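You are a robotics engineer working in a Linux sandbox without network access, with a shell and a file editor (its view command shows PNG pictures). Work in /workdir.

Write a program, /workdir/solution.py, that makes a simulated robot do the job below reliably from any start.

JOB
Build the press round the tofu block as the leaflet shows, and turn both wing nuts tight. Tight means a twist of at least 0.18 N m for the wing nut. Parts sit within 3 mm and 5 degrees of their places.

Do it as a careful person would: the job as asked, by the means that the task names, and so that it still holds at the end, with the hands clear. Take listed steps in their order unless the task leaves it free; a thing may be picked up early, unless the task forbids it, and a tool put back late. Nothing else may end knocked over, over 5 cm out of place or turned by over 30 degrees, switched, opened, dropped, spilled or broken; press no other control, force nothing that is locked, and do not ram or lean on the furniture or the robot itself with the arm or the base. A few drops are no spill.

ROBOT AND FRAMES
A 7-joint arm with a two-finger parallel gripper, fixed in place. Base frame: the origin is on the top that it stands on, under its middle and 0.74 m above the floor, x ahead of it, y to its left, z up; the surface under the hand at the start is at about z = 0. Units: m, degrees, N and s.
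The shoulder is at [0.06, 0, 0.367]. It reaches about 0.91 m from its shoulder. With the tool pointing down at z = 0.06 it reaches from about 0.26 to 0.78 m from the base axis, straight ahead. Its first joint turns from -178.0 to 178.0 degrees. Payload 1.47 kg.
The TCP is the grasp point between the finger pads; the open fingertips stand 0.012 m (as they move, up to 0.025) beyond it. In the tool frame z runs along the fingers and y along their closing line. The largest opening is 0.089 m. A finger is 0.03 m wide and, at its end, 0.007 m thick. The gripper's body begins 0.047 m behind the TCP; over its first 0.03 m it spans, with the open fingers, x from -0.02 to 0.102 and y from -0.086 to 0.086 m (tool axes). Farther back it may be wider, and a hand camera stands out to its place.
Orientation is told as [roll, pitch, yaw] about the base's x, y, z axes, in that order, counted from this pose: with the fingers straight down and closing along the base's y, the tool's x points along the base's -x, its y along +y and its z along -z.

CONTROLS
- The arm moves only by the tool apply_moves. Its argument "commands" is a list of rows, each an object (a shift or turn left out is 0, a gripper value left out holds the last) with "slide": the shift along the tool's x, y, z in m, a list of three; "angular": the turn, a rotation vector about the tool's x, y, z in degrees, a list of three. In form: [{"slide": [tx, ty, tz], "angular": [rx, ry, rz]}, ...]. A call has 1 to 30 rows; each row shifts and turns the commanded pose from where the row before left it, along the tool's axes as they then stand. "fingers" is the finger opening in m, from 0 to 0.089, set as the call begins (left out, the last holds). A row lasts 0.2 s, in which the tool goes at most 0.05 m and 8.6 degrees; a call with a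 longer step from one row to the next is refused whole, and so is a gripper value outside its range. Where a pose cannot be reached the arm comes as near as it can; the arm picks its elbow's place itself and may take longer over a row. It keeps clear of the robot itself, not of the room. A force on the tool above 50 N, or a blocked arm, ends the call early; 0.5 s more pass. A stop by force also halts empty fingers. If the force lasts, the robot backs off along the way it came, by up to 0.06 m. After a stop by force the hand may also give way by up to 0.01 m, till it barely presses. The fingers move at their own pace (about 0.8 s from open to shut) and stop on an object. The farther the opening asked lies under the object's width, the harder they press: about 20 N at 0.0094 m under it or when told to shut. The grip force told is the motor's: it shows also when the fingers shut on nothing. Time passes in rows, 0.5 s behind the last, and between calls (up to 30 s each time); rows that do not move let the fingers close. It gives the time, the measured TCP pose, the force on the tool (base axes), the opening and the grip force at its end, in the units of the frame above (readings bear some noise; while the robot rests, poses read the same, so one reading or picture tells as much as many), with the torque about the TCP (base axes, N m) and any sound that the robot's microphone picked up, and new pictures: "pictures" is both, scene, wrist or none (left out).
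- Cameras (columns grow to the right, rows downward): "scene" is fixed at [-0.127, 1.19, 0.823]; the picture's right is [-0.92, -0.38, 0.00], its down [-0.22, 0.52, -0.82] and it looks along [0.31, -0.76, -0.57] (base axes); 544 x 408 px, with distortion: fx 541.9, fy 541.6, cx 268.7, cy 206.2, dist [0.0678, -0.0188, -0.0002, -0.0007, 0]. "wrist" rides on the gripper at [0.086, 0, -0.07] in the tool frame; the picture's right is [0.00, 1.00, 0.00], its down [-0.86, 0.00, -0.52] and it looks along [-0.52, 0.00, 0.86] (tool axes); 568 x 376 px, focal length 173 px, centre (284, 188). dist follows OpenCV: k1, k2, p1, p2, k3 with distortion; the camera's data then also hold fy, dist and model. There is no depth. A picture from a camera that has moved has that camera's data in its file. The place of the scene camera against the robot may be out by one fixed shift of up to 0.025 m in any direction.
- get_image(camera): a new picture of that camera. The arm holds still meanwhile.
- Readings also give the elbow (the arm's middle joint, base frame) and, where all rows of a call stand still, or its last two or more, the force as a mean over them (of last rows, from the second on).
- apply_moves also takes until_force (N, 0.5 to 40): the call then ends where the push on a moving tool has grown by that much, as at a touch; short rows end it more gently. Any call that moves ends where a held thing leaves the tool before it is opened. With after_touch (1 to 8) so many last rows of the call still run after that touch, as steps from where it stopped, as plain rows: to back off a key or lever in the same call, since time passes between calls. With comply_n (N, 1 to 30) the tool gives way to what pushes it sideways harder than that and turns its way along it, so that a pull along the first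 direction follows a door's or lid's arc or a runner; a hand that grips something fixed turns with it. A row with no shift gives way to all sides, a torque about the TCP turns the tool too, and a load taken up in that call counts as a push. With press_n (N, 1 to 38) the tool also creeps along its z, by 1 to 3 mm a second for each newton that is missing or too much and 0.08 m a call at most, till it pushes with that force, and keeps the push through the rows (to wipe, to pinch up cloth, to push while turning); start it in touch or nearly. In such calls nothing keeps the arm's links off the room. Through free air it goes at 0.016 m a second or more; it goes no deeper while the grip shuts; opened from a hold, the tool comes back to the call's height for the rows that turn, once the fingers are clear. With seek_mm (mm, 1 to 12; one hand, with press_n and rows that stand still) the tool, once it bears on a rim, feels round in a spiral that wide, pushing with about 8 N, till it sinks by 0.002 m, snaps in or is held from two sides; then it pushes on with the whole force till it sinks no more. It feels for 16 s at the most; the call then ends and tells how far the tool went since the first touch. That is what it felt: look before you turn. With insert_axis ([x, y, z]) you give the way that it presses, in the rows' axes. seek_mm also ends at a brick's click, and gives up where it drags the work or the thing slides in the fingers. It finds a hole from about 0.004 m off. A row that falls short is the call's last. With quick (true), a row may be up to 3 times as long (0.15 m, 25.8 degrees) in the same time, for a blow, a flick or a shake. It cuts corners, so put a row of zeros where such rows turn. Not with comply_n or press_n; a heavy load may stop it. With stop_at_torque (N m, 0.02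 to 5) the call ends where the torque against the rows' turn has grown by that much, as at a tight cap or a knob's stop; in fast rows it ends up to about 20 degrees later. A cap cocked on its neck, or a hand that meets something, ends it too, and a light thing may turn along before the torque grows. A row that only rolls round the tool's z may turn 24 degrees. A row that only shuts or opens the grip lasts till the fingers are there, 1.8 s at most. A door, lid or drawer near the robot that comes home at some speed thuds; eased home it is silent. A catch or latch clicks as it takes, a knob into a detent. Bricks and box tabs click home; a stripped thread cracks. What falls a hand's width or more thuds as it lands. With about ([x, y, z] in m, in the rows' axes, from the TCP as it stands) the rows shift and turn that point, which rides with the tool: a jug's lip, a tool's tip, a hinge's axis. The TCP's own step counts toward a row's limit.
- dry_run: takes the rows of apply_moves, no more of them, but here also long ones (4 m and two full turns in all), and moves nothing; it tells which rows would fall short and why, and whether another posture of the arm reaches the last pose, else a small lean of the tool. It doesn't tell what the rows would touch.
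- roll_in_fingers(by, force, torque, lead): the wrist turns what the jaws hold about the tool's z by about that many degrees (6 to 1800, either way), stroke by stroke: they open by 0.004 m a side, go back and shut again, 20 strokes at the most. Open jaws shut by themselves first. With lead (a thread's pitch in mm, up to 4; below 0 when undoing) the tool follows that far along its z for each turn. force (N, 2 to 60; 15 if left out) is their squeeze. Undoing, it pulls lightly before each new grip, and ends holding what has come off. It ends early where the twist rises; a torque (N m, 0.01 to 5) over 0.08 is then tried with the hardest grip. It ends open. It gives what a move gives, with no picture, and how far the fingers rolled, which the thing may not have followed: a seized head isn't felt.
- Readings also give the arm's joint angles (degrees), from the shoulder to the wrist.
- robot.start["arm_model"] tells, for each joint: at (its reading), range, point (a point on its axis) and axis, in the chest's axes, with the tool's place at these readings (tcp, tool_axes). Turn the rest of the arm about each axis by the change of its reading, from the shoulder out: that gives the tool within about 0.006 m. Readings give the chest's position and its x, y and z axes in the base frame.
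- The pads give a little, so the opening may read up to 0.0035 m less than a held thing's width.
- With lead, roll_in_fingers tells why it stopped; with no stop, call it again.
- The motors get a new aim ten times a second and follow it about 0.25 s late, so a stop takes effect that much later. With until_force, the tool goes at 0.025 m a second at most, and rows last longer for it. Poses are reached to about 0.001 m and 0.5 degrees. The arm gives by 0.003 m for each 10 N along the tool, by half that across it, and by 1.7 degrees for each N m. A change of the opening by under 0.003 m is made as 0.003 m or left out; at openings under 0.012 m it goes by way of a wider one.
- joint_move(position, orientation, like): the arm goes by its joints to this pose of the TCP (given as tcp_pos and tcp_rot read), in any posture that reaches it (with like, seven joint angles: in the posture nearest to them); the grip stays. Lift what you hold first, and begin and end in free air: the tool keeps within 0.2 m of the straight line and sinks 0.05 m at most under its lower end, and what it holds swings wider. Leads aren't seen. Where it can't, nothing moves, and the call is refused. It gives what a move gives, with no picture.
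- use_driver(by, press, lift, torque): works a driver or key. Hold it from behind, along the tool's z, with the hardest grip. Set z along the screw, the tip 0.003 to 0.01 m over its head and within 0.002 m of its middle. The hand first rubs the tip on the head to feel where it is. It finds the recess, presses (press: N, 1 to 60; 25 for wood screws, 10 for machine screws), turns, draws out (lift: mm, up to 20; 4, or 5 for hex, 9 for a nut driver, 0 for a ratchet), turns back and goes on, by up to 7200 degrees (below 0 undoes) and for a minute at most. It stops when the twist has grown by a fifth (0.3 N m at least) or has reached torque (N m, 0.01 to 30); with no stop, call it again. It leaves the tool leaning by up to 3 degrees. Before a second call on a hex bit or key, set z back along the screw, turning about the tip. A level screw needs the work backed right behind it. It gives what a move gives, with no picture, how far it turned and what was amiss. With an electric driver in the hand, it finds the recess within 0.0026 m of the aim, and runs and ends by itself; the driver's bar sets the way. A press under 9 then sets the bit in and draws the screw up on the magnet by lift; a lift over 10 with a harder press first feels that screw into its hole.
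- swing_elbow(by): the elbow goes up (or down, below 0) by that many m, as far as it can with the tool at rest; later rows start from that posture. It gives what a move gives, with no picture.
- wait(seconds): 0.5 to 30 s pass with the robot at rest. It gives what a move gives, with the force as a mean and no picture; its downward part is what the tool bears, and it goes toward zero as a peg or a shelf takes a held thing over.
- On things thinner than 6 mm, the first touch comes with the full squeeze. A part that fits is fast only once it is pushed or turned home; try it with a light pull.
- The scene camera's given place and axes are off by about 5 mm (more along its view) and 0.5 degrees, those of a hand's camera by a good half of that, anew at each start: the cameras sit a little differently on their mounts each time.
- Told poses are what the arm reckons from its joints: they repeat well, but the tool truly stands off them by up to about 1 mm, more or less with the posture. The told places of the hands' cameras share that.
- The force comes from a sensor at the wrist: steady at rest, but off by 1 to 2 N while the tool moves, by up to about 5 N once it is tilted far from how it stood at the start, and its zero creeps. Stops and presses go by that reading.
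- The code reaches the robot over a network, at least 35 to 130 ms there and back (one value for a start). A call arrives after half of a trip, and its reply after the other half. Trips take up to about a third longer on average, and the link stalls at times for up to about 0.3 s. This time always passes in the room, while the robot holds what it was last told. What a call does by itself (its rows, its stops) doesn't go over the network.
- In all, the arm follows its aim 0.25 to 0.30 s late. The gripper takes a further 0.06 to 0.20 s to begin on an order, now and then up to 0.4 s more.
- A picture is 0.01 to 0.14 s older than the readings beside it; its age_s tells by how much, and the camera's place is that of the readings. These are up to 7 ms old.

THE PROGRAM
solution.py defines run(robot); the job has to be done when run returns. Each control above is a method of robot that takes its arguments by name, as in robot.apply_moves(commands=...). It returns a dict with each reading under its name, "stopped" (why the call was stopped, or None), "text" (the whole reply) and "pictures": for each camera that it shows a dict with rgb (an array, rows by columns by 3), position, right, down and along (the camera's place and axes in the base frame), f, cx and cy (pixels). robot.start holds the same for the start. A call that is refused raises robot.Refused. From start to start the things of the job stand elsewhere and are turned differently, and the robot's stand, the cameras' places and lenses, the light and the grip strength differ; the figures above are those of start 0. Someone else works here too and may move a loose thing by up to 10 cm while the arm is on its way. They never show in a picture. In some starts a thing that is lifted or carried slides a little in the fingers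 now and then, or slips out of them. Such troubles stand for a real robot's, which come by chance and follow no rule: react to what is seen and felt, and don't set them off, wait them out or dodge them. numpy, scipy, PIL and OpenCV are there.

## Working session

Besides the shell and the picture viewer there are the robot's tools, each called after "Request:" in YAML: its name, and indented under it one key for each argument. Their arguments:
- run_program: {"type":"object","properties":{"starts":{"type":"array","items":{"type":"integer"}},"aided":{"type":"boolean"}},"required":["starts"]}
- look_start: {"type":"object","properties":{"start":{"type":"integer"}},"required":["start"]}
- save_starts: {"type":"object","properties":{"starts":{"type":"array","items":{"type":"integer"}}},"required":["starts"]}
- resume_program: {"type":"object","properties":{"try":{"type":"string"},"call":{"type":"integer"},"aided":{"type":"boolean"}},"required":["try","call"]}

Start 0 reads:
clock: 0.0
tcp_pos: [0.2325, 0.3215, 0.3012]
tcp_rot: [0.0, -0.1, 0.0]
ft_force: [0.0, 0.0, 0.0]
ft_torque: [0.0, 0.0, 0.0]
gripper_width: 0.0888
gripper_force: 0.0
joint angles: [54.2, -18.7, 7.2, 140.2, 2.6, 58.3, -120.4]
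elbow: [0.0291, -0.0319, 0.6609]
chest position: [-0.0, 0.0001, 0.367]
chest axes: [[1.0, 0.0004, 0.0], [-0.0004, 1.0, 0.0], [0.0, 0.0, 1.0]]
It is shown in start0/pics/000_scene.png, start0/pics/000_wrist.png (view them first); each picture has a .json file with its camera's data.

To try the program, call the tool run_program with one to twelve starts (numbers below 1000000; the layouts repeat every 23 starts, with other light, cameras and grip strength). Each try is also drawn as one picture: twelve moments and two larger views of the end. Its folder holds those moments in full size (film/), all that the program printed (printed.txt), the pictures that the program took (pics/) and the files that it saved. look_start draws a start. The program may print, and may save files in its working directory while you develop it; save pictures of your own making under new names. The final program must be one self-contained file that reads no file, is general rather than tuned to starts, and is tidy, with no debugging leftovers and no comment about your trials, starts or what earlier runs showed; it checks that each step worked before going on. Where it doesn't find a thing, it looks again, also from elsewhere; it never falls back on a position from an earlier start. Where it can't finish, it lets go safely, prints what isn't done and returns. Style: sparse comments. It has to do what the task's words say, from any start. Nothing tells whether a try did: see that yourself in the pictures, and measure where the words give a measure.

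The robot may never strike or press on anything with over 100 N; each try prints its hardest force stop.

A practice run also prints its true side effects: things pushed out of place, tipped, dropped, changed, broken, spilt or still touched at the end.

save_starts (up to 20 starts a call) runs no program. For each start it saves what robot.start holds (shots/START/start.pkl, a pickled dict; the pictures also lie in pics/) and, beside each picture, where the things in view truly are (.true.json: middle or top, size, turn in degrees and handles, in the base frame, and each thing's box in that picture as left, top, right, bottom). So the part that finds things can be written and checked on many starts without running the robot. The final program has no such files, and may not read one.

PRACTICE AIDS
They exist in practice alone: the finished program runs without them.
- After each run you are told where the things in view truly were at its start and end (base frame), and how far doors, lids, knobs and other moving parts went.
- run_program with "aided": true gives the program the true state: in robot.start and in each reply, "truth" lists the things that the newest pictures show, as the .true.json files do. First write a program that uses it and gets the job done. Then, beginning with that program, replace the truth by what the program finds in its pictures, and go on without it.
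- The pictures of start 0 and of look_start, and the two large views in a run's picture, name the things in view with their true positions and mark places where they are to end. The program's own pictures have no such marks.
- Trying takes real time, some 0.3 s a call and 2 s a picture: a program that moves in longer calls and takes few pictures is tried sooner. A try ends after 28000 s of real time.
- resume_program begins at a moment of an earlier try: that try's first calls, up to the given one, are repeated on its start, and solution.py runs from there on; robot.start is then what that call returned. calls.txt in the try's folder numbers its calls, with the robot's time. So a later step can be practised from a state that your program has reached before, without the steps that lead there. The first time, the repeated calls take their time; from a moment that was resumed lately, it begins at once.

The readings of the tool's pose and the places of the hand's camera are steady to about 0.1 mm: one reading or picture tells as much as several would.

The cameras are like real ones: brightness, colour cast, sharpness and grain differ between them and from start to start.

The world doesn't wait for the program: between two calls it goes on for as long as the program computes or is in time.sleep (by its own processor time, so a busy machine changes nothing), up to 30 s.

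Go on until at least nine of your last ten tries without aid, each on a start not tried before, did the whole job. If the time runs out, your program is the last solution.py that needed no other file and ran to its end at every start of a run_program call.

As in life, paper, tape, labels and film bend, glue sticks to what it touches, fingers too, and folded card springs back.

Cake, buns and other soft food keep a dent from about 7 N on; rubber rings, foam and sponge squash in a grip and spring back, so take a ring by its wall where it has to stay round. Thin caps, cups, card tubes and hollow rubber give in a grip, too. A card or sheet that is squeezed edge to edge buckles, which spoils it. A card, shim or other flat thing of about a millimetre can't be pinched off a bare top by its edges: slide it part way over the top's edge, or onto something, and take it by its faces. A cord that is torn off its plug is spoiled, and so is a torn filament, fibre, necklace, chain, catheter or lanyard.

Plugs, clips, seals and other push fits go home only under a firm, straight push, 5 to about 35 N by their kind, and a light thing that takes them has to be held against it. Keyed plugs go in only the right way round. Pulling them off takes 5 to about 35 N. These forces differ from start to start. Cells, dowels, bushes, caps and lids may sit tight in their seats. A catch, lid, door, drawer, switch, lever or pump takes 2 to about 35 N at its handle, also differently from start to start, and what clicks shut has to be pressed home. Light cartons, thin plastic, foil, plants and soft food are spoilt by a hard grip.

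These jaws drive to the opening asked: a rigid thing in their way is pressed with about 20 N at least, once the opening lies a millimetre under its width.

```bash
cd /workdir; ls -laR . | head -50; for f in start0/pics/*.json; do echo $f; cat $f; echo; done; nproc; python3 -V
```

```text
.:
total 16
drwxr-xr-x  4 agent agent 4096 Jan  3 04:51 .
drwxr-xr-x 22 root  root  4096 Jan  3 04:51 ..
drwxr-xr-x  2 agent agent 4096 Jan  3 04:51 pics
drwxr-xr-x  3 agent agent 4096 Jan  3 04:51 start0

./pics:
total 8
drwxr-xr-x 2 agent agent 4096 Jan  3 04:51 .
drwxr-xr-x 4 agent agent 4096 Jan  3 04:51 ..

./start0:
total 12
drwxr-xr-x 3 agent agent 4096 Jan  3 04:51 .
drwxr-xr-x 4 agent agent 4096 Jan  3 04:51 ..
drwxr-xr-x 2 agent agent 4096 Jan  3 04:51 pics

./start0/pics:
total 652
drwxr-xr-x 2 agent agent   4096 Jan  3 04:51 .
drwxr-xr-x 3 agent agent   4096 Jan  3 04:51 ..
-rw-r--r-- 1 agent agent    276 Jan  1  1970 000_scene.json
-rw-r--r-- 1 agent agent 313195 Jan  1  1970 000_scene.png
-rw-r--r-- 1 agent agent    192 Jan  1  1970 000_wrist.json
-rw-r--r-- 1 agent agent 335592 Jan  1  1970 000_wrist.png
start0/pics/000_scene.json
{"position": [-0.127, 1.19, 0.823], "right": [-0.9243, -0.3816, 0.0], "down": [-0.2159, 0.5231, -0.8244], "along": [0.3146, -0.7621, -0.5659], "f": 541.9, "cx": 268.7, "cy": 206.2, "fy": 541.6, "dist": [0.0678, -0.0188, -0.0002, -0.0007, 0], "model": "radial", "age_s": 0.041}
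start0/pics/000_wrist.json
{"position": [0.1465, 0.3206, 0.3706], "right": [-0.0001, 1.0, 0.0003], "down": [0.8549, 0.0, 0.5188], "along": [0.5188, 0.0003, -0.8549], "f": 172.6, "cx": 284.0, "cy": 188.0, "age_s": 0.046}
2
Python 3.13.15
```

View /workdir/start0/pics/000_scene.png

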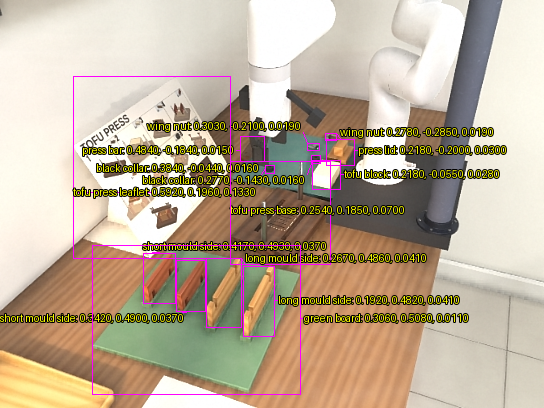

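View /workdir/start0/pics/000_wrist.png

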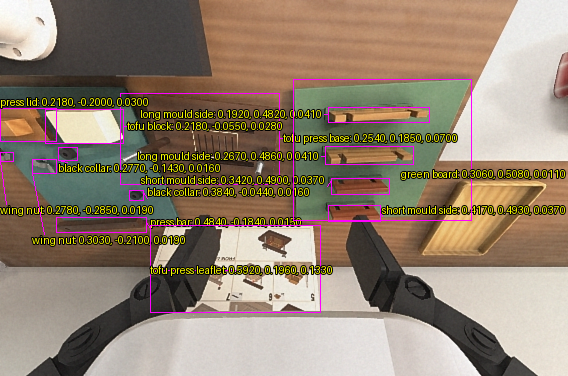

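Request:
save_starts:
  starts: [0,1,2,3,4,5,6,7,8,9,10,11,12,13,14,15,16,17,18,19]

```text
shots/0: start.pkl, pics/000_scene.true.json, pics/000_wrist.true.json
shots/1: start.pkl, pics/000_scene.true.json, pics/000_wrist.true.json
shots/2: start.pkl, pics/000_scene.true.json, pics/000_wrist.true.json
shots/3: start.pkl, pics/000_scene.true.json, pics/000_wrist.true.json
shots/4: start.pkl, pics/000_scene.true.json, pics/000_wrist.true.json
shots/5: start.pkl, pics/000_scene.true.json, pics/000_wrist.true.json
shots/6: start.pkl, pics/000_scene.true.json, pics/000_wrist.true.json
shots/7: start.pkl, pics/000_scene.true.json, pics/000_wrist.true.json
shots/8: start.pkl, pics/000_scene.true.json, pics/000_wrist.true.json
shots/9: start.pkl, pics/000_scene.true.json, pics/000_wrist.true.json
shots/10: start.pkl, pics/000_scene.true.json, pics/000_wrist.true.json
shots/11: start.pkl, pics/000_scene.true.json, pics/000_wrist.true.json
shots/12: start.pkl, pics/000_scene.true.json, pics/000_wrist.true.json
shots/13: start.pkl, pics/000_scene.true.json, pics/000_wrist.true.json
shots/14: start.pkl, pics/000_scene.true.json, pics/000_wrist.true.json
shots/15: start.pkl, pics/000_scene.true.json, pics/000_wrist.true.json
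shots/16: start.pkl, pics/000_scene.true.json, pics/000_wrist.true.json
shots/17: start.pkl, pics/000_scene.true.json, pics/000_wrist.true.json
shots/18: start.pkl, pics/000_scene.true.json, pics/000_wrist.true.json
shots/19: start.pkl, pics/000_scene.true.json, pics/000_wrist.true.json
```

Request:
save_starts:
  starts: [20,21,22]

```text
shots/20: start.pkl, pics/000_scene.true.json, pics/000_wrist.true.json
shots/21: start.pkl, pics/000_scene.true.json, pics/000_wrist.true.json
shots/22: start.pkl, pics/000_scene.true.json, pics/000_wrist.true.json
```

```bash
cd /workdir; ls -R shots/0; cat shots/0/pics/000_scene.true.json; echo; python3 -c "
import pickle
d=pickle.load(open('shots/0/start.pkl','rb'))
for k,v in d.items():
    if k!='pictures': print(k,':',v)
    else:
        for c,p in v.items(): print(c,{a:(b if a!='rgb' else b.shape) for a,b in p.items()})
"; pip list 2>/dev/null; free -g
```

```text
shots/0:
pics
start.pkl

shots/0/pics:
000_scene.json
000_scene.png
000_scene.true.json
000_wrist.json
000_wrist.png
000_wrist.true.json
{"time_s": 0.0, "things": [{"name": "tofu press base", "centre": [0.254, 0.185, 0.07], "size": [0.24, 0.16, 0.14], "yaw": 84.0, "tilt": 0, "foot_top_z": [0.0, 0.14], "box": [230, 161, 330, 264]}, {"name": "tofu block", "centre": [0.218, -0.055, 0.028], "size": [0.088, 0.056, 0.036], "yaw": -90.0, "tilt": 0, "foot_top_z": [0.01, 0.046], "box": [312, 160, 340, 189]}, {"name": "long mould side", "centre": [0.192, 0.482, 0.041], "size": [0.15, 0.01, 0.062], "yaw": -87.0, "tilt": 0, "foot_top_z": [0.01, 0.072], "box": [243, 266, 274, 336]}, {"name": "short mould side", "centre": [0.342, 0.49, 0.037], "size": [0.11, 0.01, 0.054], "yaw": -87.0, "tilt": 0, "foot_top_z": [0.01, 0.064], "box": [176, 260, 205, 311]}, {"name": "black collar",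 "centre": [0.384, -0.044, 0.016], "size": [0.024, 0.024, 0.012], "yaw": 7.0, "tilt": 0, "foot_top_z": [0.01, 0.022], "box": [265, 165, 274, 173]}, {"name": "long mould side", "centre": [0.267, 0.486, 0.041], "size": [0.15, 0.01, 0.062], "yaw": -87.0, "tilt": 0, "foot_top_z": [0.01, 0.072], "box": [206, 258, 241, 327]}, {"name": "short mould side", "centre": [0.417, 0.493, 0.037], "size": [0.11, 0.01, 0.054], "yaw": -87.0, "tilt": 0, "foot_top_z": [0.01, 0.064], "box": [143, 253, 175, 303]}, {"name": "black collar", "centre": [0.277, -0.143, 0.016], "size": [0.024, 0.024, 0.012], "yaw": -113.0, "tilt": 0, "foot_top_z": [0.01, 0.022], "box": [311, 155, 320, 163]}, {"name": "press lid", "centre": [0.218, -0.2, 0.03], "size": [0.092, 0.06, 0.04], "yaw": -90.0, "tilt": 0, "foot_top_z": [0.01, 0.05], "box": [326, 139, 354, 165]}, {"name": "press bar", "centre": [0.484, -0.184, 0.015], "size": [0.236, 0.03, 0.016], "yaw": 96.0, "tilt": 16, "foot_top_z": [0.0, 0.03], "box": [240, 136, 264, 161]}, {"name": "wing nut", "centre": [0.278, -0.285, 0.019], "size": [0.042, 0.018, 0.022], "yaw": -115.0, "tilt": 90, "foot_top_z": [0.01, 0.028], "box": [325, 133, 336, 140]}, {"name": "wing nut", "centre": [0.303, -0.21, 0.019], "size": [0.042, 0.018, 0.022], "yaw": 61.0, "tilt": 90, "foot_top_z": [0.01, 0.028], "box": [307, 143, 319, 150]}, {"name": "green board", "centre": [0.306, 0.508, 0.011], "size": [0.32, 0.32, 0.022], "yaw": -87.0, "tilt": 0, "foot_top_z": [0.0, 0.022], "box": [92, 245, 300, 394]}, {"name": "tofu press leaflet", "centre": [0.592, 0.196, 0.133], "size": [0.42, 0.193, 0.265], "yaw": -90.0, "tilt": 0, "foot_top_z": [0.0, 0.265], "box": [73, 76, 230, 258]}]}
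stopped : None
text : clock: 0.0
tcp_pos: [0.2325, 0.3215, 0.3012]
tcp_rot: [0.0, -0.1, 0.0]
ft_force: [0.0, 0.0, 0.0]
ft_torque: [0.0, 0.0, 0.0]
gripper_width: 0.0888
gripper_force: 0.0
joint angles: [54.2, -18.7, 7.2, 140.2, 2.6, 58.3, -120.4]
elbow: [0.0291, -0.0319, 0.6609]
chest position: [-0.0, 0.0001, 0.367]
chest axes: [[1.0, 0.0004, 0.0], [-0.0004, 1.0, 0.0], [0.0, 0.0, 1.0]]
clock : 0.0
tcp_pos : [0.2325, 0.3215, 0.3012]
tcp_rot : [0.0, -0.1, 0.0]
ft_force : [0.0, 0.0, 0.0]
ft_torque : [0.0, 0.0, 0.0]
gripper_width : 0.0888
gripper_force : 0.0
joint angles : [54.2, -18.7, 7.2, 140.2, 2.6, 58.3, -120.4]
elbow : [0.0291, -0.0319, 0.6609]
chest position : [-0.0, 0.0001, 0.367]
chest axes : [[1.0, 0.0004, 0.0], [-0.0004, 1.0, 0.0], [0.0, 0.0, 1.0]]
scene {'position': array([-0.127,  1.19 ,  0.823]), 'right': array([-0.9243, -0.3816,  0.    ]), 'down': array([-0.2159,  0.5231, -0.8244]), 'along': array([ 0.3146, -0.7621, -0.5659]), 'f': 541.9, 'cx': 268.7, 'cy': 206.2, 'fy': 541.6, 'dist': array([ 0.0678, -0.0188, -0.0002, -0.0007,  0.    ]), 'model': 'radial', 'age_s': 0.041, 'rgb': (408, 544, 3)}
wrist {'position': array([0.1465, 0.3206, 0.3706]), 'right': array([-1.e-04,  1.e+00,  3.e-04]), 'down': array([0.8549, 0.    , 0.5188]), 'along': array([ 5.188e-01,  3.000e-04, -8.549e-01]), 'f': 172.6, 'cx': 284.0, 'cy': 188.0, 'age_s': 0.046, 'rgb': (376, 568, 3)}
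arm_model : {'at': [54.16, -18.71, 7.16, 140.2, 2.62, 58.34, -120.39], 'range': [[-175.0, 175.0], [-116.0, 118.0], [-175.0, 175.0], [-3.0, 181.0], [-175.0, 175.0], [-95.0, 178.0], [-175.0, 175.0]], 'point': [[0.06, 0.0, 0.0], [0.06, 0.0, 0.0], [0.005, -0.0762, 0.2776], [0.0286, -0.0323, 0.2943], [0.1939, 0.2559, 0.1807], [0.1939, 0.2559, 0.1807], [0.2325, 0.3215, 0.0838]], 'axis': [[0.0, 0.0, 1.0], [-0.8107, 0.5855, 0.0], [-0.1878, -0.26, 0.9472], [-0.8735, 0.4852, -0.04], [0.4318, 0.7341, -0.524], [-0.8623, 0.5064, -0.001], [0.0014, 0.0004, -1.0]], 'slides': [False, False, False, False, False, False, False], 'tcp': [0.2327, 0.3215, -0.066], 'tool_axes': [[-1.0, 0.0007, -0.0014], [0.0007, 1.0, 0.0004], [0.0014, 0.0004, -1.0]]}
               total        used        free      shared  buff/cache   available
Mem:               3           0           3           0           0           3
Swap:              0           0           0
```

```bash
cd /workdir; python3 -c "
import json
for s in range(23):
    seen={}
    for c in ['scene','wrist']:
        for t in json.load(open(f'shots/{s}/pics/000_{c}.true.json'))['things']:
            seen[(t['name'],tuple(t['centre']))]=t
    import pickle
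    d=pickle.load(open(f'shots/{s}/start.pkl','rb'))
    print('== start',s,d['tcp_pos'],d['tcp_rot'],d['chest position'],d['pictures']['scene']['position'],d['pictures']['wrist']['f'],d['pictures']['wrist']['rgb'].shape,d['pictures']['scene']['rgb'].shape)
    if s<6:
      for k in sorted(seen):
        t=seen[k]; print('  ',t['name'],t['centre'],t['size'],t['yaw'],t['tilt'],t['foot_top_z'], {a:b for a,b in t.items() if a not in ('name','centre','size','yaw','tilt','foot_top_z','box')})
"
python3 -c "
import cv2,scipy,numpy;print(cv2.__version__,scipy.__version__,numpy.__version__)
import importlib
for m in ['torch','sklearn','matplotlib','numba','mujoco','skimage']:
    try: importlib.import_module(m); print(m,'ok')
    except Exception as e: print(m,'no')
"; which gcc g++ cc
mkdir -p tmp; python3 -c "
import cv2
a=cv2.imread('shots/0/pics/000_scene.png'); cv2.imwrite('tmp/a.png',cv2.resize(a,None,fx=3,fy=3,interpolation=cv2.INTER_CUBIC))
a=cv2.imread('shots/0/pics/000_wrist.png'); cv2.imwrite('tmp/b.png',cv2.resize(a,None,fx=3,fy=3,interpolation=cv2.INTER_CUBIC))
"
```

```text
== start 0 [0.2325, 0.3215, 0.3012] [0.0, -0.1, 0.0] [-0.0, 0.0001, 0.367] [-0.127  1.19   0.823] 172.6 (376, 568, 3) (408, 544, 3)
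   black collar [0.277, -0.143, 0.016] [0.024, 0.024, 0.012] -113.0 0 [0.01, 0.022] {}
   black collar [0.384, -0.044, 0.016] [0.024, 0.024, 0.012] 7.0 0 [0.01, 0.022] {}
   green board [0.306, 0.508, 0.011] [0.32, 0.32, 0.022] -87.0 0 [0.0, 0.022] {}
   long mould side [0.192, 0.482, 0.041] [0.15, 0.01, 0.062] -87.0 0 [0.01, 0.072] {}
   long mould side [0.267, 0.486, 0.041] [0.15, 0.01, 0.062] -87.0 0 [0.01, 0.072] {}
   press bar [0.484, -0.184, 0.015] [0.236, 0.03, 0.016] 96.0 16 [0.0, 0.03] {}
   press lid [0.218, -0.2, 0.03] [0.092, 0.06, 0.04] -90.0 0 [0.01, 0.05] {}
   short mould side [0.342, 0.49, 0.037] [0.11, 0.01, 0.054] -87.0 0 [0.01, 0.064] {}
   short mould side [0.417, 0.493, 0.037] [0.11, 0.01, 0.054] -87.0 0 [0.01, 0.064] {}
   tofu block [0.218, -0.055, 0.028] [0.088, 0.056, 0.036] -90.0 0 [0.01, 0.046] {}
   tofu press base [0.254, 0.185, 0.07] [0.24, 0.16, 0.14] 84.0 0 [0.0, 0.14] {}
   tofu press leaflet [0.592, 0.196, 0.133] [0.42, 0.193, 0.265] -90.0 0 [0.0, 0.265] {}
   wing nut [0.278, -0.285, 0.019] [0.042, 0.018, 0.022] -115.0 90 [0.01, 0.028] {}
   wing nut [0.303, -0.21, 0.019] [0.042, 0.018, 0.022] 61.0 90 [0.01, 0.028] {}
== start 1 [0.4159, 0.082, 0.3212] [-0.1, 0.1, -0.2] [-0.0, -0.0001, 0.3669] [0.0513 0.3651 1.0082] 172.6 (376, 568, 3) (408, 544, 3)
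   black collar [0.316, 0.069, 0.016] [0.024, 0.024, 0.012] 144.0 0 [0.01, 0.022] {}
   black collar [0.438, -0.158, 0.016] [0.024, 0.024, 0.012] -163.0 0 [0.01, 0.022] {}
   long mould side [0.189, 0.511, 0.041] [0.15, 0.01, 0.062] -89.0 0 [0.01, 0.072] {}
   long mould side [0.264, 0.513, 0.041] [0.15, 0.01, 0.062] -89.0 0 [0.01, 0.072] {}
   press bar [0.392, -0.088, 0.018] [0.236, 0.03, 0.016] -94.0 0 [0.01, 0.026] {}
   press lid [0.193, -0.144, 0.03] [0.092, 0.06, 0.04] -94.0 0 [0.01, 0.05] {}
   short mould side [0.339, 0.514, 0.037] [0.11, 0.01, 0.054] -89.0 0 [0.01, 0.064] {}
   short mould side [0.414, 0.515, 0.037] [0.11, 0.01, 0.054] -89.0 0 [0.01, 0.064] {}
   teal board [0.293, -0.081, 0.005] [0.32, 0.32, 0.01] -94.0 0 [0.0, 0.01] {}
   tofu block [0.204, 0.001, 0.028] [0.088, 0.056, 0.036] -94.0 0 [0.01, 0.046] {}
   tofu press base [0.339, 0.232, 0.07] [0.24, 0.16, 0.14] -92.0 0 [0.0, 0.14] {}
   tofu press leaflet [0.599, 0.266, 0.133] [0.42, 0.193, 0.265] -90.0 0 [0.0, 0.265] {}
   wing nut [0.271, -0.008, 0.019] [0.042, 0.018, 0.022] -97.0 90 [0.01, 0.028] {}
   wing nut [0.33, -0.042, 0.019] [0.042, 0.018, 0.022] -44.0 90 [0.01, 0.028] {}
== start 2 [0.443, -0.2938, 0.3524] [0.0, -0.2, -0.1] [-0.0, -0.0002, 0.3673] [0.2585 0.1544 1.0477] 172.6 (376, 568, 3) (408, 544, 3)
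   black collar [0.384, -0.086, 0.016] [0.024, 0.024, 0.012] 144.0 0 [0.01, 0.022] {}
   black collar [0.407, -0.252, 0.011] [0.024, 0.024, 0.012] 51.0 90 [-0.005, 0.027] {}
   long mould side [0.613, 0.345, 0.041] [0.15, 0.01, 0.062] -138.0 0 [0.01, 0.072] {}
   long mould side [0.663, 0.289, 0.041] [0.15, 0.01, 0.062] -138.0 0 [0.01, 0.072] {}
   press bar [0.327, -0.222, 0.018] [0.236, 0.03, 0.016] -137.0 0 [0.01, 0.026] {}
   press lid [0.123, -0.186, 0.03] [0.092, 0.06, 0.04] -102.0 0 [0.01, 0.05] {}
   short mould side [0.713, 0.233, 0.037] [0.11, 0.01, 0.054] -138.0 0 [0.01, 0.064] {}
   short mould side [0.763, 0.177, 0.037] [0.11, 0.01, 0.054] -138.0 0 [0.01, 0.064] {}
   teal board [0.259, -0.148, 0.005] [0.32, 0.32, 0.01] -137.0 0 [0.0, 0.01] {}
   tofu block [0.264, -0.031, 0.028] [0.088, 0.056, 0.036] 27.0 0 [0.01, 0.046] {}
   tofu press base [0.518, 0.019, 0.07] [0.24, 0.16, 0.14] -135.0 0 [0.0, 0.14] {}
   tofu press leaflet [0.663, -0.182, 0.133] [0.42, 0.193, 0.265] -134.0 0 [0.0, 0.265] {}
   wing nut [0.163, -0.3, 0.009] [0.042, 0.018, 0.022] -84.0 101 [-0.005, 0.023] {}
   wing nut [0.256, -0.152, 0.019] [0.042, 0.018, 0.022] -72.0 90 [0.01, 0.028] {}
== start 3 [0.0091, 0.4247, 0.3475] [0.0, 0.0, -0.1] [-0.0002, -0.0002, 0.367] [0.0513 0.2778 1.0872] 172.6 (376, 568, 3) (408, 544, 3)
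   black collar [0.291, -0.034, 0.016] [0.024, 0.024, 0.012] -22.0 0 [0.01, 0.022] {}
   black collar [0.342, 0.113, 0.016] [0.024, 0.024, 0.012] -54.0 0 [0.01, 0.022] {}
   long mould side [0.192, 0.624, 0.041] [0.15, 0.01, 0.062] -92.0 0 [0.01, 0.072] {}
   long mould side [0.267, 0.622, 0.041] [0.15, 0.01, 0.062] -92.0 0 [0.01, 0.072] {}
   press bar [0.484, -0.022, 0.016] [0.236, 0.03, 0.016] 105.0 10 [0.0, 0.032] {}
   press lid [0.223, -0.02, 0.03] [0.092, 0.06, 0.04] -92.0 0 [0.01, 0.05] {}
   short mould side [0.342, 0.62, 0.037] [0.11, 0.01, 0.054] -92.0 0 [0.01, 0.064] {}
   short mould side [0.417, 0.617, 0.037] [0.11, 0.01, 0.054] -92.0 0 [0.01, 0.064] {}
   tofu block [0.241, 0.132, 0.028] [0.088, 0.056, 0.036] -156.0 0 [0.01, 0.046] {}
   tofu press base [0.294, 0.321, 0.07] [0.24, 0.16, 0.14] -93.0 0 [0.0, 0.14] {}
   wing nut [0.342, -0.16, 0.009] [0.042, 0.018, 0.022] -170.0 90 [0.0, 0.018] {}
   wing nut [0.38, -0.045, 0.019] [0.042, 0.018, 0.022] -45.0 90 [0.01, 0.028] {}
== start 4 [0.3017, 0.2962, 0.3297] [-0.1, -0.1, 0.2] [-0.0001, 0.0, 0.3669] [-0.0819  0.7469  0.7723] 172.6 (376, 568, 3) (408, 544, 3)
   black collar [0.272, 0.015, 0.016] [0.024, 0.024, 0.012] 148.0 0 [0.01, 0.022] {}
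   black collar [0.292, 0.127, 0.016] [0.024, 0.024, 0.012] 63.0 0 [0.01, 0.022] {}
   green board [0.308, 0.594, 0.011] [0.32, 0.32, 0.022] -89.0 0 [0.0, 0.022] {}
   long mould side [0.194, 0.571, 0.041] [0.15, 0.01, 0.062] -89.0 0 [0.01, 0.072] {}
   long mould side [0.269, 0.573, 0.041] [0.15, 0.01, 0.062] -89.0 0 [0.01, 0.072] {}
   press bar [0.458, -0.088, 0.018] [0.236, 0.03, 0.016] 14.0 0 [0.01, 0.026] {}
   press lid [0.211, -0.078, 0.03] [0.092, 0.06, 0.04] -91.0 0 [0.01, 0.05] {}
   short mould side [0.344, 0.575, 0.037] [0.11, 0.01, 0.054] -89.0 0 [0.01, 0.064] {}
   short mould side [0.419, 0.576, 0.037] [0.11, 0.01, 0.054] -89.0 0 [0.01, 0.064] {}
   teal board [0.307, -0.01, 0.005] [0.32, 0.32, 0.01] -91.0 0 [0.0, 0.01] {}
   tofu block [0.214, 0.067, 0.028] [0.088, 0.056, 0.036] -91.0 0 [0.01, 0.046] {}
   tofu press base [0.321, 0.295, 0.07] [0.24, 0.16, 0.14] -12.0 0 [0.0, 0.14] {}
   tofu press leaflet [0.602, 0.272, 0.133] [0.42, 0.193, 0.265] -90.0 0 [0.0, 0.265] {}
   wing nut [0.344, -0.183, 0.009] [0.042, 0.018, 0.022] 69.0 90 [-0.007, 0.024] {}
   wing nut [0.481, -0.002, 0.009] [0.042, 0.018, 0.022] -97.0 90 [-0.007, 0.024] {}
== start 5 [0.3706, -0.2996, 0.3552] [0.0, 0.0, 0.0] [0.0, -0.0, 0.367] [0.9945 0.3028 0.9371] 172.6 (376, 568, 3) (408, 544, 3)
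   black collar [-0.156, -0.313, 0.016] [0.024, 0.024, 0.012] -9.0 0 [0.01, 0.022] {}
   black collar [0.066, -0.277, 0.016] [0.024, 0.024, 0.012] -152.0 0 [0.01, 0.022] {}
   green board [0.59, -0.313, 0.011] [0.32, 0.32, 0.022] -180.0 0 [0.0, 0.022] {}
   long mould side [0.57, -0.273, 0.041] [0.15, 0.01, 0.062] -180.0 0 [0.01, 0.072] {}
   long mould side [0.57, -0.198, 0.041] [0.15, 0.01, 0.062] -180.0 0 [0.01, 0.072] {}
   press bar [0.019, -0.391, 0.018] [0.236, 0.03, 0.016] 166.0 0 [0.01, 0.026] {}
   press lid [-0.18, -0.239, 0.03] [0.092, 0.06, 0.04] 26.0 0 [0.01, 0.05] {}
   short mould side [0.57, -0.423, 0.037] [0.11, 0.01, 0.054] -180.0 0 [0.01, 0.064] {}
   short mould side [0.57, -0.348, 0.037] [0.11, 0.01, 0.054] -180.0 0 [0.01, 0.064] {}
   tofu block [-0.014, -0.252, 0.028] [0.088, 0.056, 0.036] -8.0 0 [0.01, 0.046] {}
   tofu press base [0.286, -0.319, 0.07] [0.24, 0.16, 0.14] 178.0 0 [0.0, 0.14] {}
   tofu press leaflet [0.288, -0.586, 0.133] [0.42, 0.193, 0.265] -180.0 0 [0.0, 0.265] {}
   wing nut [-0.199, -0.351, 0.009] [0.042, 0.018, 0.022] 3.0 89 [-0.007, 0.025] {}
   wing nut [-0.088, -0.489, 0.011] [0.042, 0.018, 0.022] 179.0 0 [0.0, 0.022] {}
== start 6 [0.1724, 0.4498, 0.3352] [0.0, 0.0, 0.0] [0.0002, -0.0001, 0.367] [0.1195 1.086  0.3655] 172.6 (376, 568, 3) (408, 544, 3)
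== start 7 [0.4624, 0.0184, 0.3] [0.0, 0.0, 0.0] [-0.0001, 0.0001, 0.3671] [ 0.0295 -0.4098  1.0158] 172.6 (376, 568, 3) (408, 544, 3)
== start 8 [0.3523, 0.3608, 0.2866] [0.0, 0.0, 0.1] [-0.0001, 0.0, 0.367] [-0.1398  0.6507  0.8253] 172.6 (376, 568, 3) (408, 544, 3)
== start 9 [0.4392, 0.2907, 0.3337] [0.0, 0.0, 0.1] [-0.0, -0.0002, 0.367] [-0.0048  0.4138  1.0501] 172.6 (376, 568, 3) (408, 544, 3)
== start 10 [0.3693, 0.3808, 0.2531] [0.0, 0.0, 0.0] [0.0001, -0.0, 0.3672] [-0.0451  0.7123  0.8151] 172.6 (376, 568, 3) (408, 544, 3)
== start 11 [0.4413, 0.2615, 0.3563] [0.0, 0.0, 0.1] [-0.0001, -0.0002, 0.3669] [0.0946 0.3581 1.0281] 172.6 (376, 568, 3) (408, 544, 3)
== start 12 [0.2555, 0.4513, 0.3425] [0.0, 0.0, 0.1] [-0.0, -0.0001, 0.3671] [-0.5727  1.6626  1.5773] 172.6 (376, 568, 3) (408, 544, 3)
== start 13 [0.3877, 0.3677, 0.3555] [0.0, -0.1, 0.0] [-0.0, -0.0, 0.3671] [0.0475 1.0156 0.6312] 172.6 (376, 568, 3) (408, 544, 3)
== start 14 [0.4629, -0.2661, 0.2571] [0.0, 0.0, 0.0] [-0.0001, 0.0001, 0.3669] [0.3432 0.2974 1.0234] 172.6 (376, 568, 3) (408, 544, 3)
== start 15 [0.269, -0.4091, 0.2788] [0.0, 0.0, 0.0] [-0.0, -0.0001, 0.3671] [1.1543 0.2344 0.9111] 172.6 (376, 568, 3) (408, 544, 3)
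== start 16 [0.4214, 0.0278, 0.3366] [0.0, 0.1, 0.0] [-0.0, -0.0001, 0.3671] [-0.2948  0.8092  1.1158] 172.6 (376, 568, 3) (408, 544, 3)
== start 17 [0.3607, 0.1402, 0.313] [0.0, 0.0, 0.0] [0.0001, 0.0, 0.367] [-0.1019  0.7987  0.6902] 172.6 (376, 568, 3) (408, 544, 3)
== start 18 [0.4171, 0.2, 0.3488] [0.0, 0.0, 0.1] [-0.0001, 0.0, 0.3669] [0.06   0.2514 1.0869] 172.6 (376, 568, 3) (408, 544, 3)
== start 19 [0.3672, 0.2267, 0.2515] [0.0, -0.1, 0.0] [-0.0001, 0.0, 0.367] [0.668  0.5935 0.8389] 172.6 (376, 568, 3) (408, 544, 3)
== start 20 [0.0951, 0.4191, 0.256] [0.0, 0.0, 0.1] [-0.0001, -0.0, 0.367] [-0.3712  1.2617  1.2389] 172.6 (376, 568, 3) (408, 544, 3)
== start 21 [0.1395, 0.4091, 0.3195] [0.0, 0.0, 0.1] [0.0, 0.0, 0.3668] [-0.3836  1.1555  1.3059] 172.6 (376, 568, 3) (408, 544, 3)
== start 22 [0.4588, -0.064, 0.2744] [0.0, 0.0, 0.0] [-0.0, 0.0, 0.367] [0.5076 0.7767 0.6555] 172.6 (376, 568, 3) (408, 544, 3)
4.12.0 1.16.1 2.3.5
torch no
sklearn no
matplotlib no
numba no
mujoco ok
skimage nowhich: no gcc in (/usr/local/sbin:/usr/local/bin:/usr/sbin:/usr/bin:/sbin:/bin)
which: no g++ in (/usr/local/sbin:/usr/local/bin:/usr/sbin:/usr/bin:/sbin:/bin)
which: no cc in (/usr/local/sbin:/usr/local/bin:/usr/sbin:/usr/bin:/sbin:/bin)
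```

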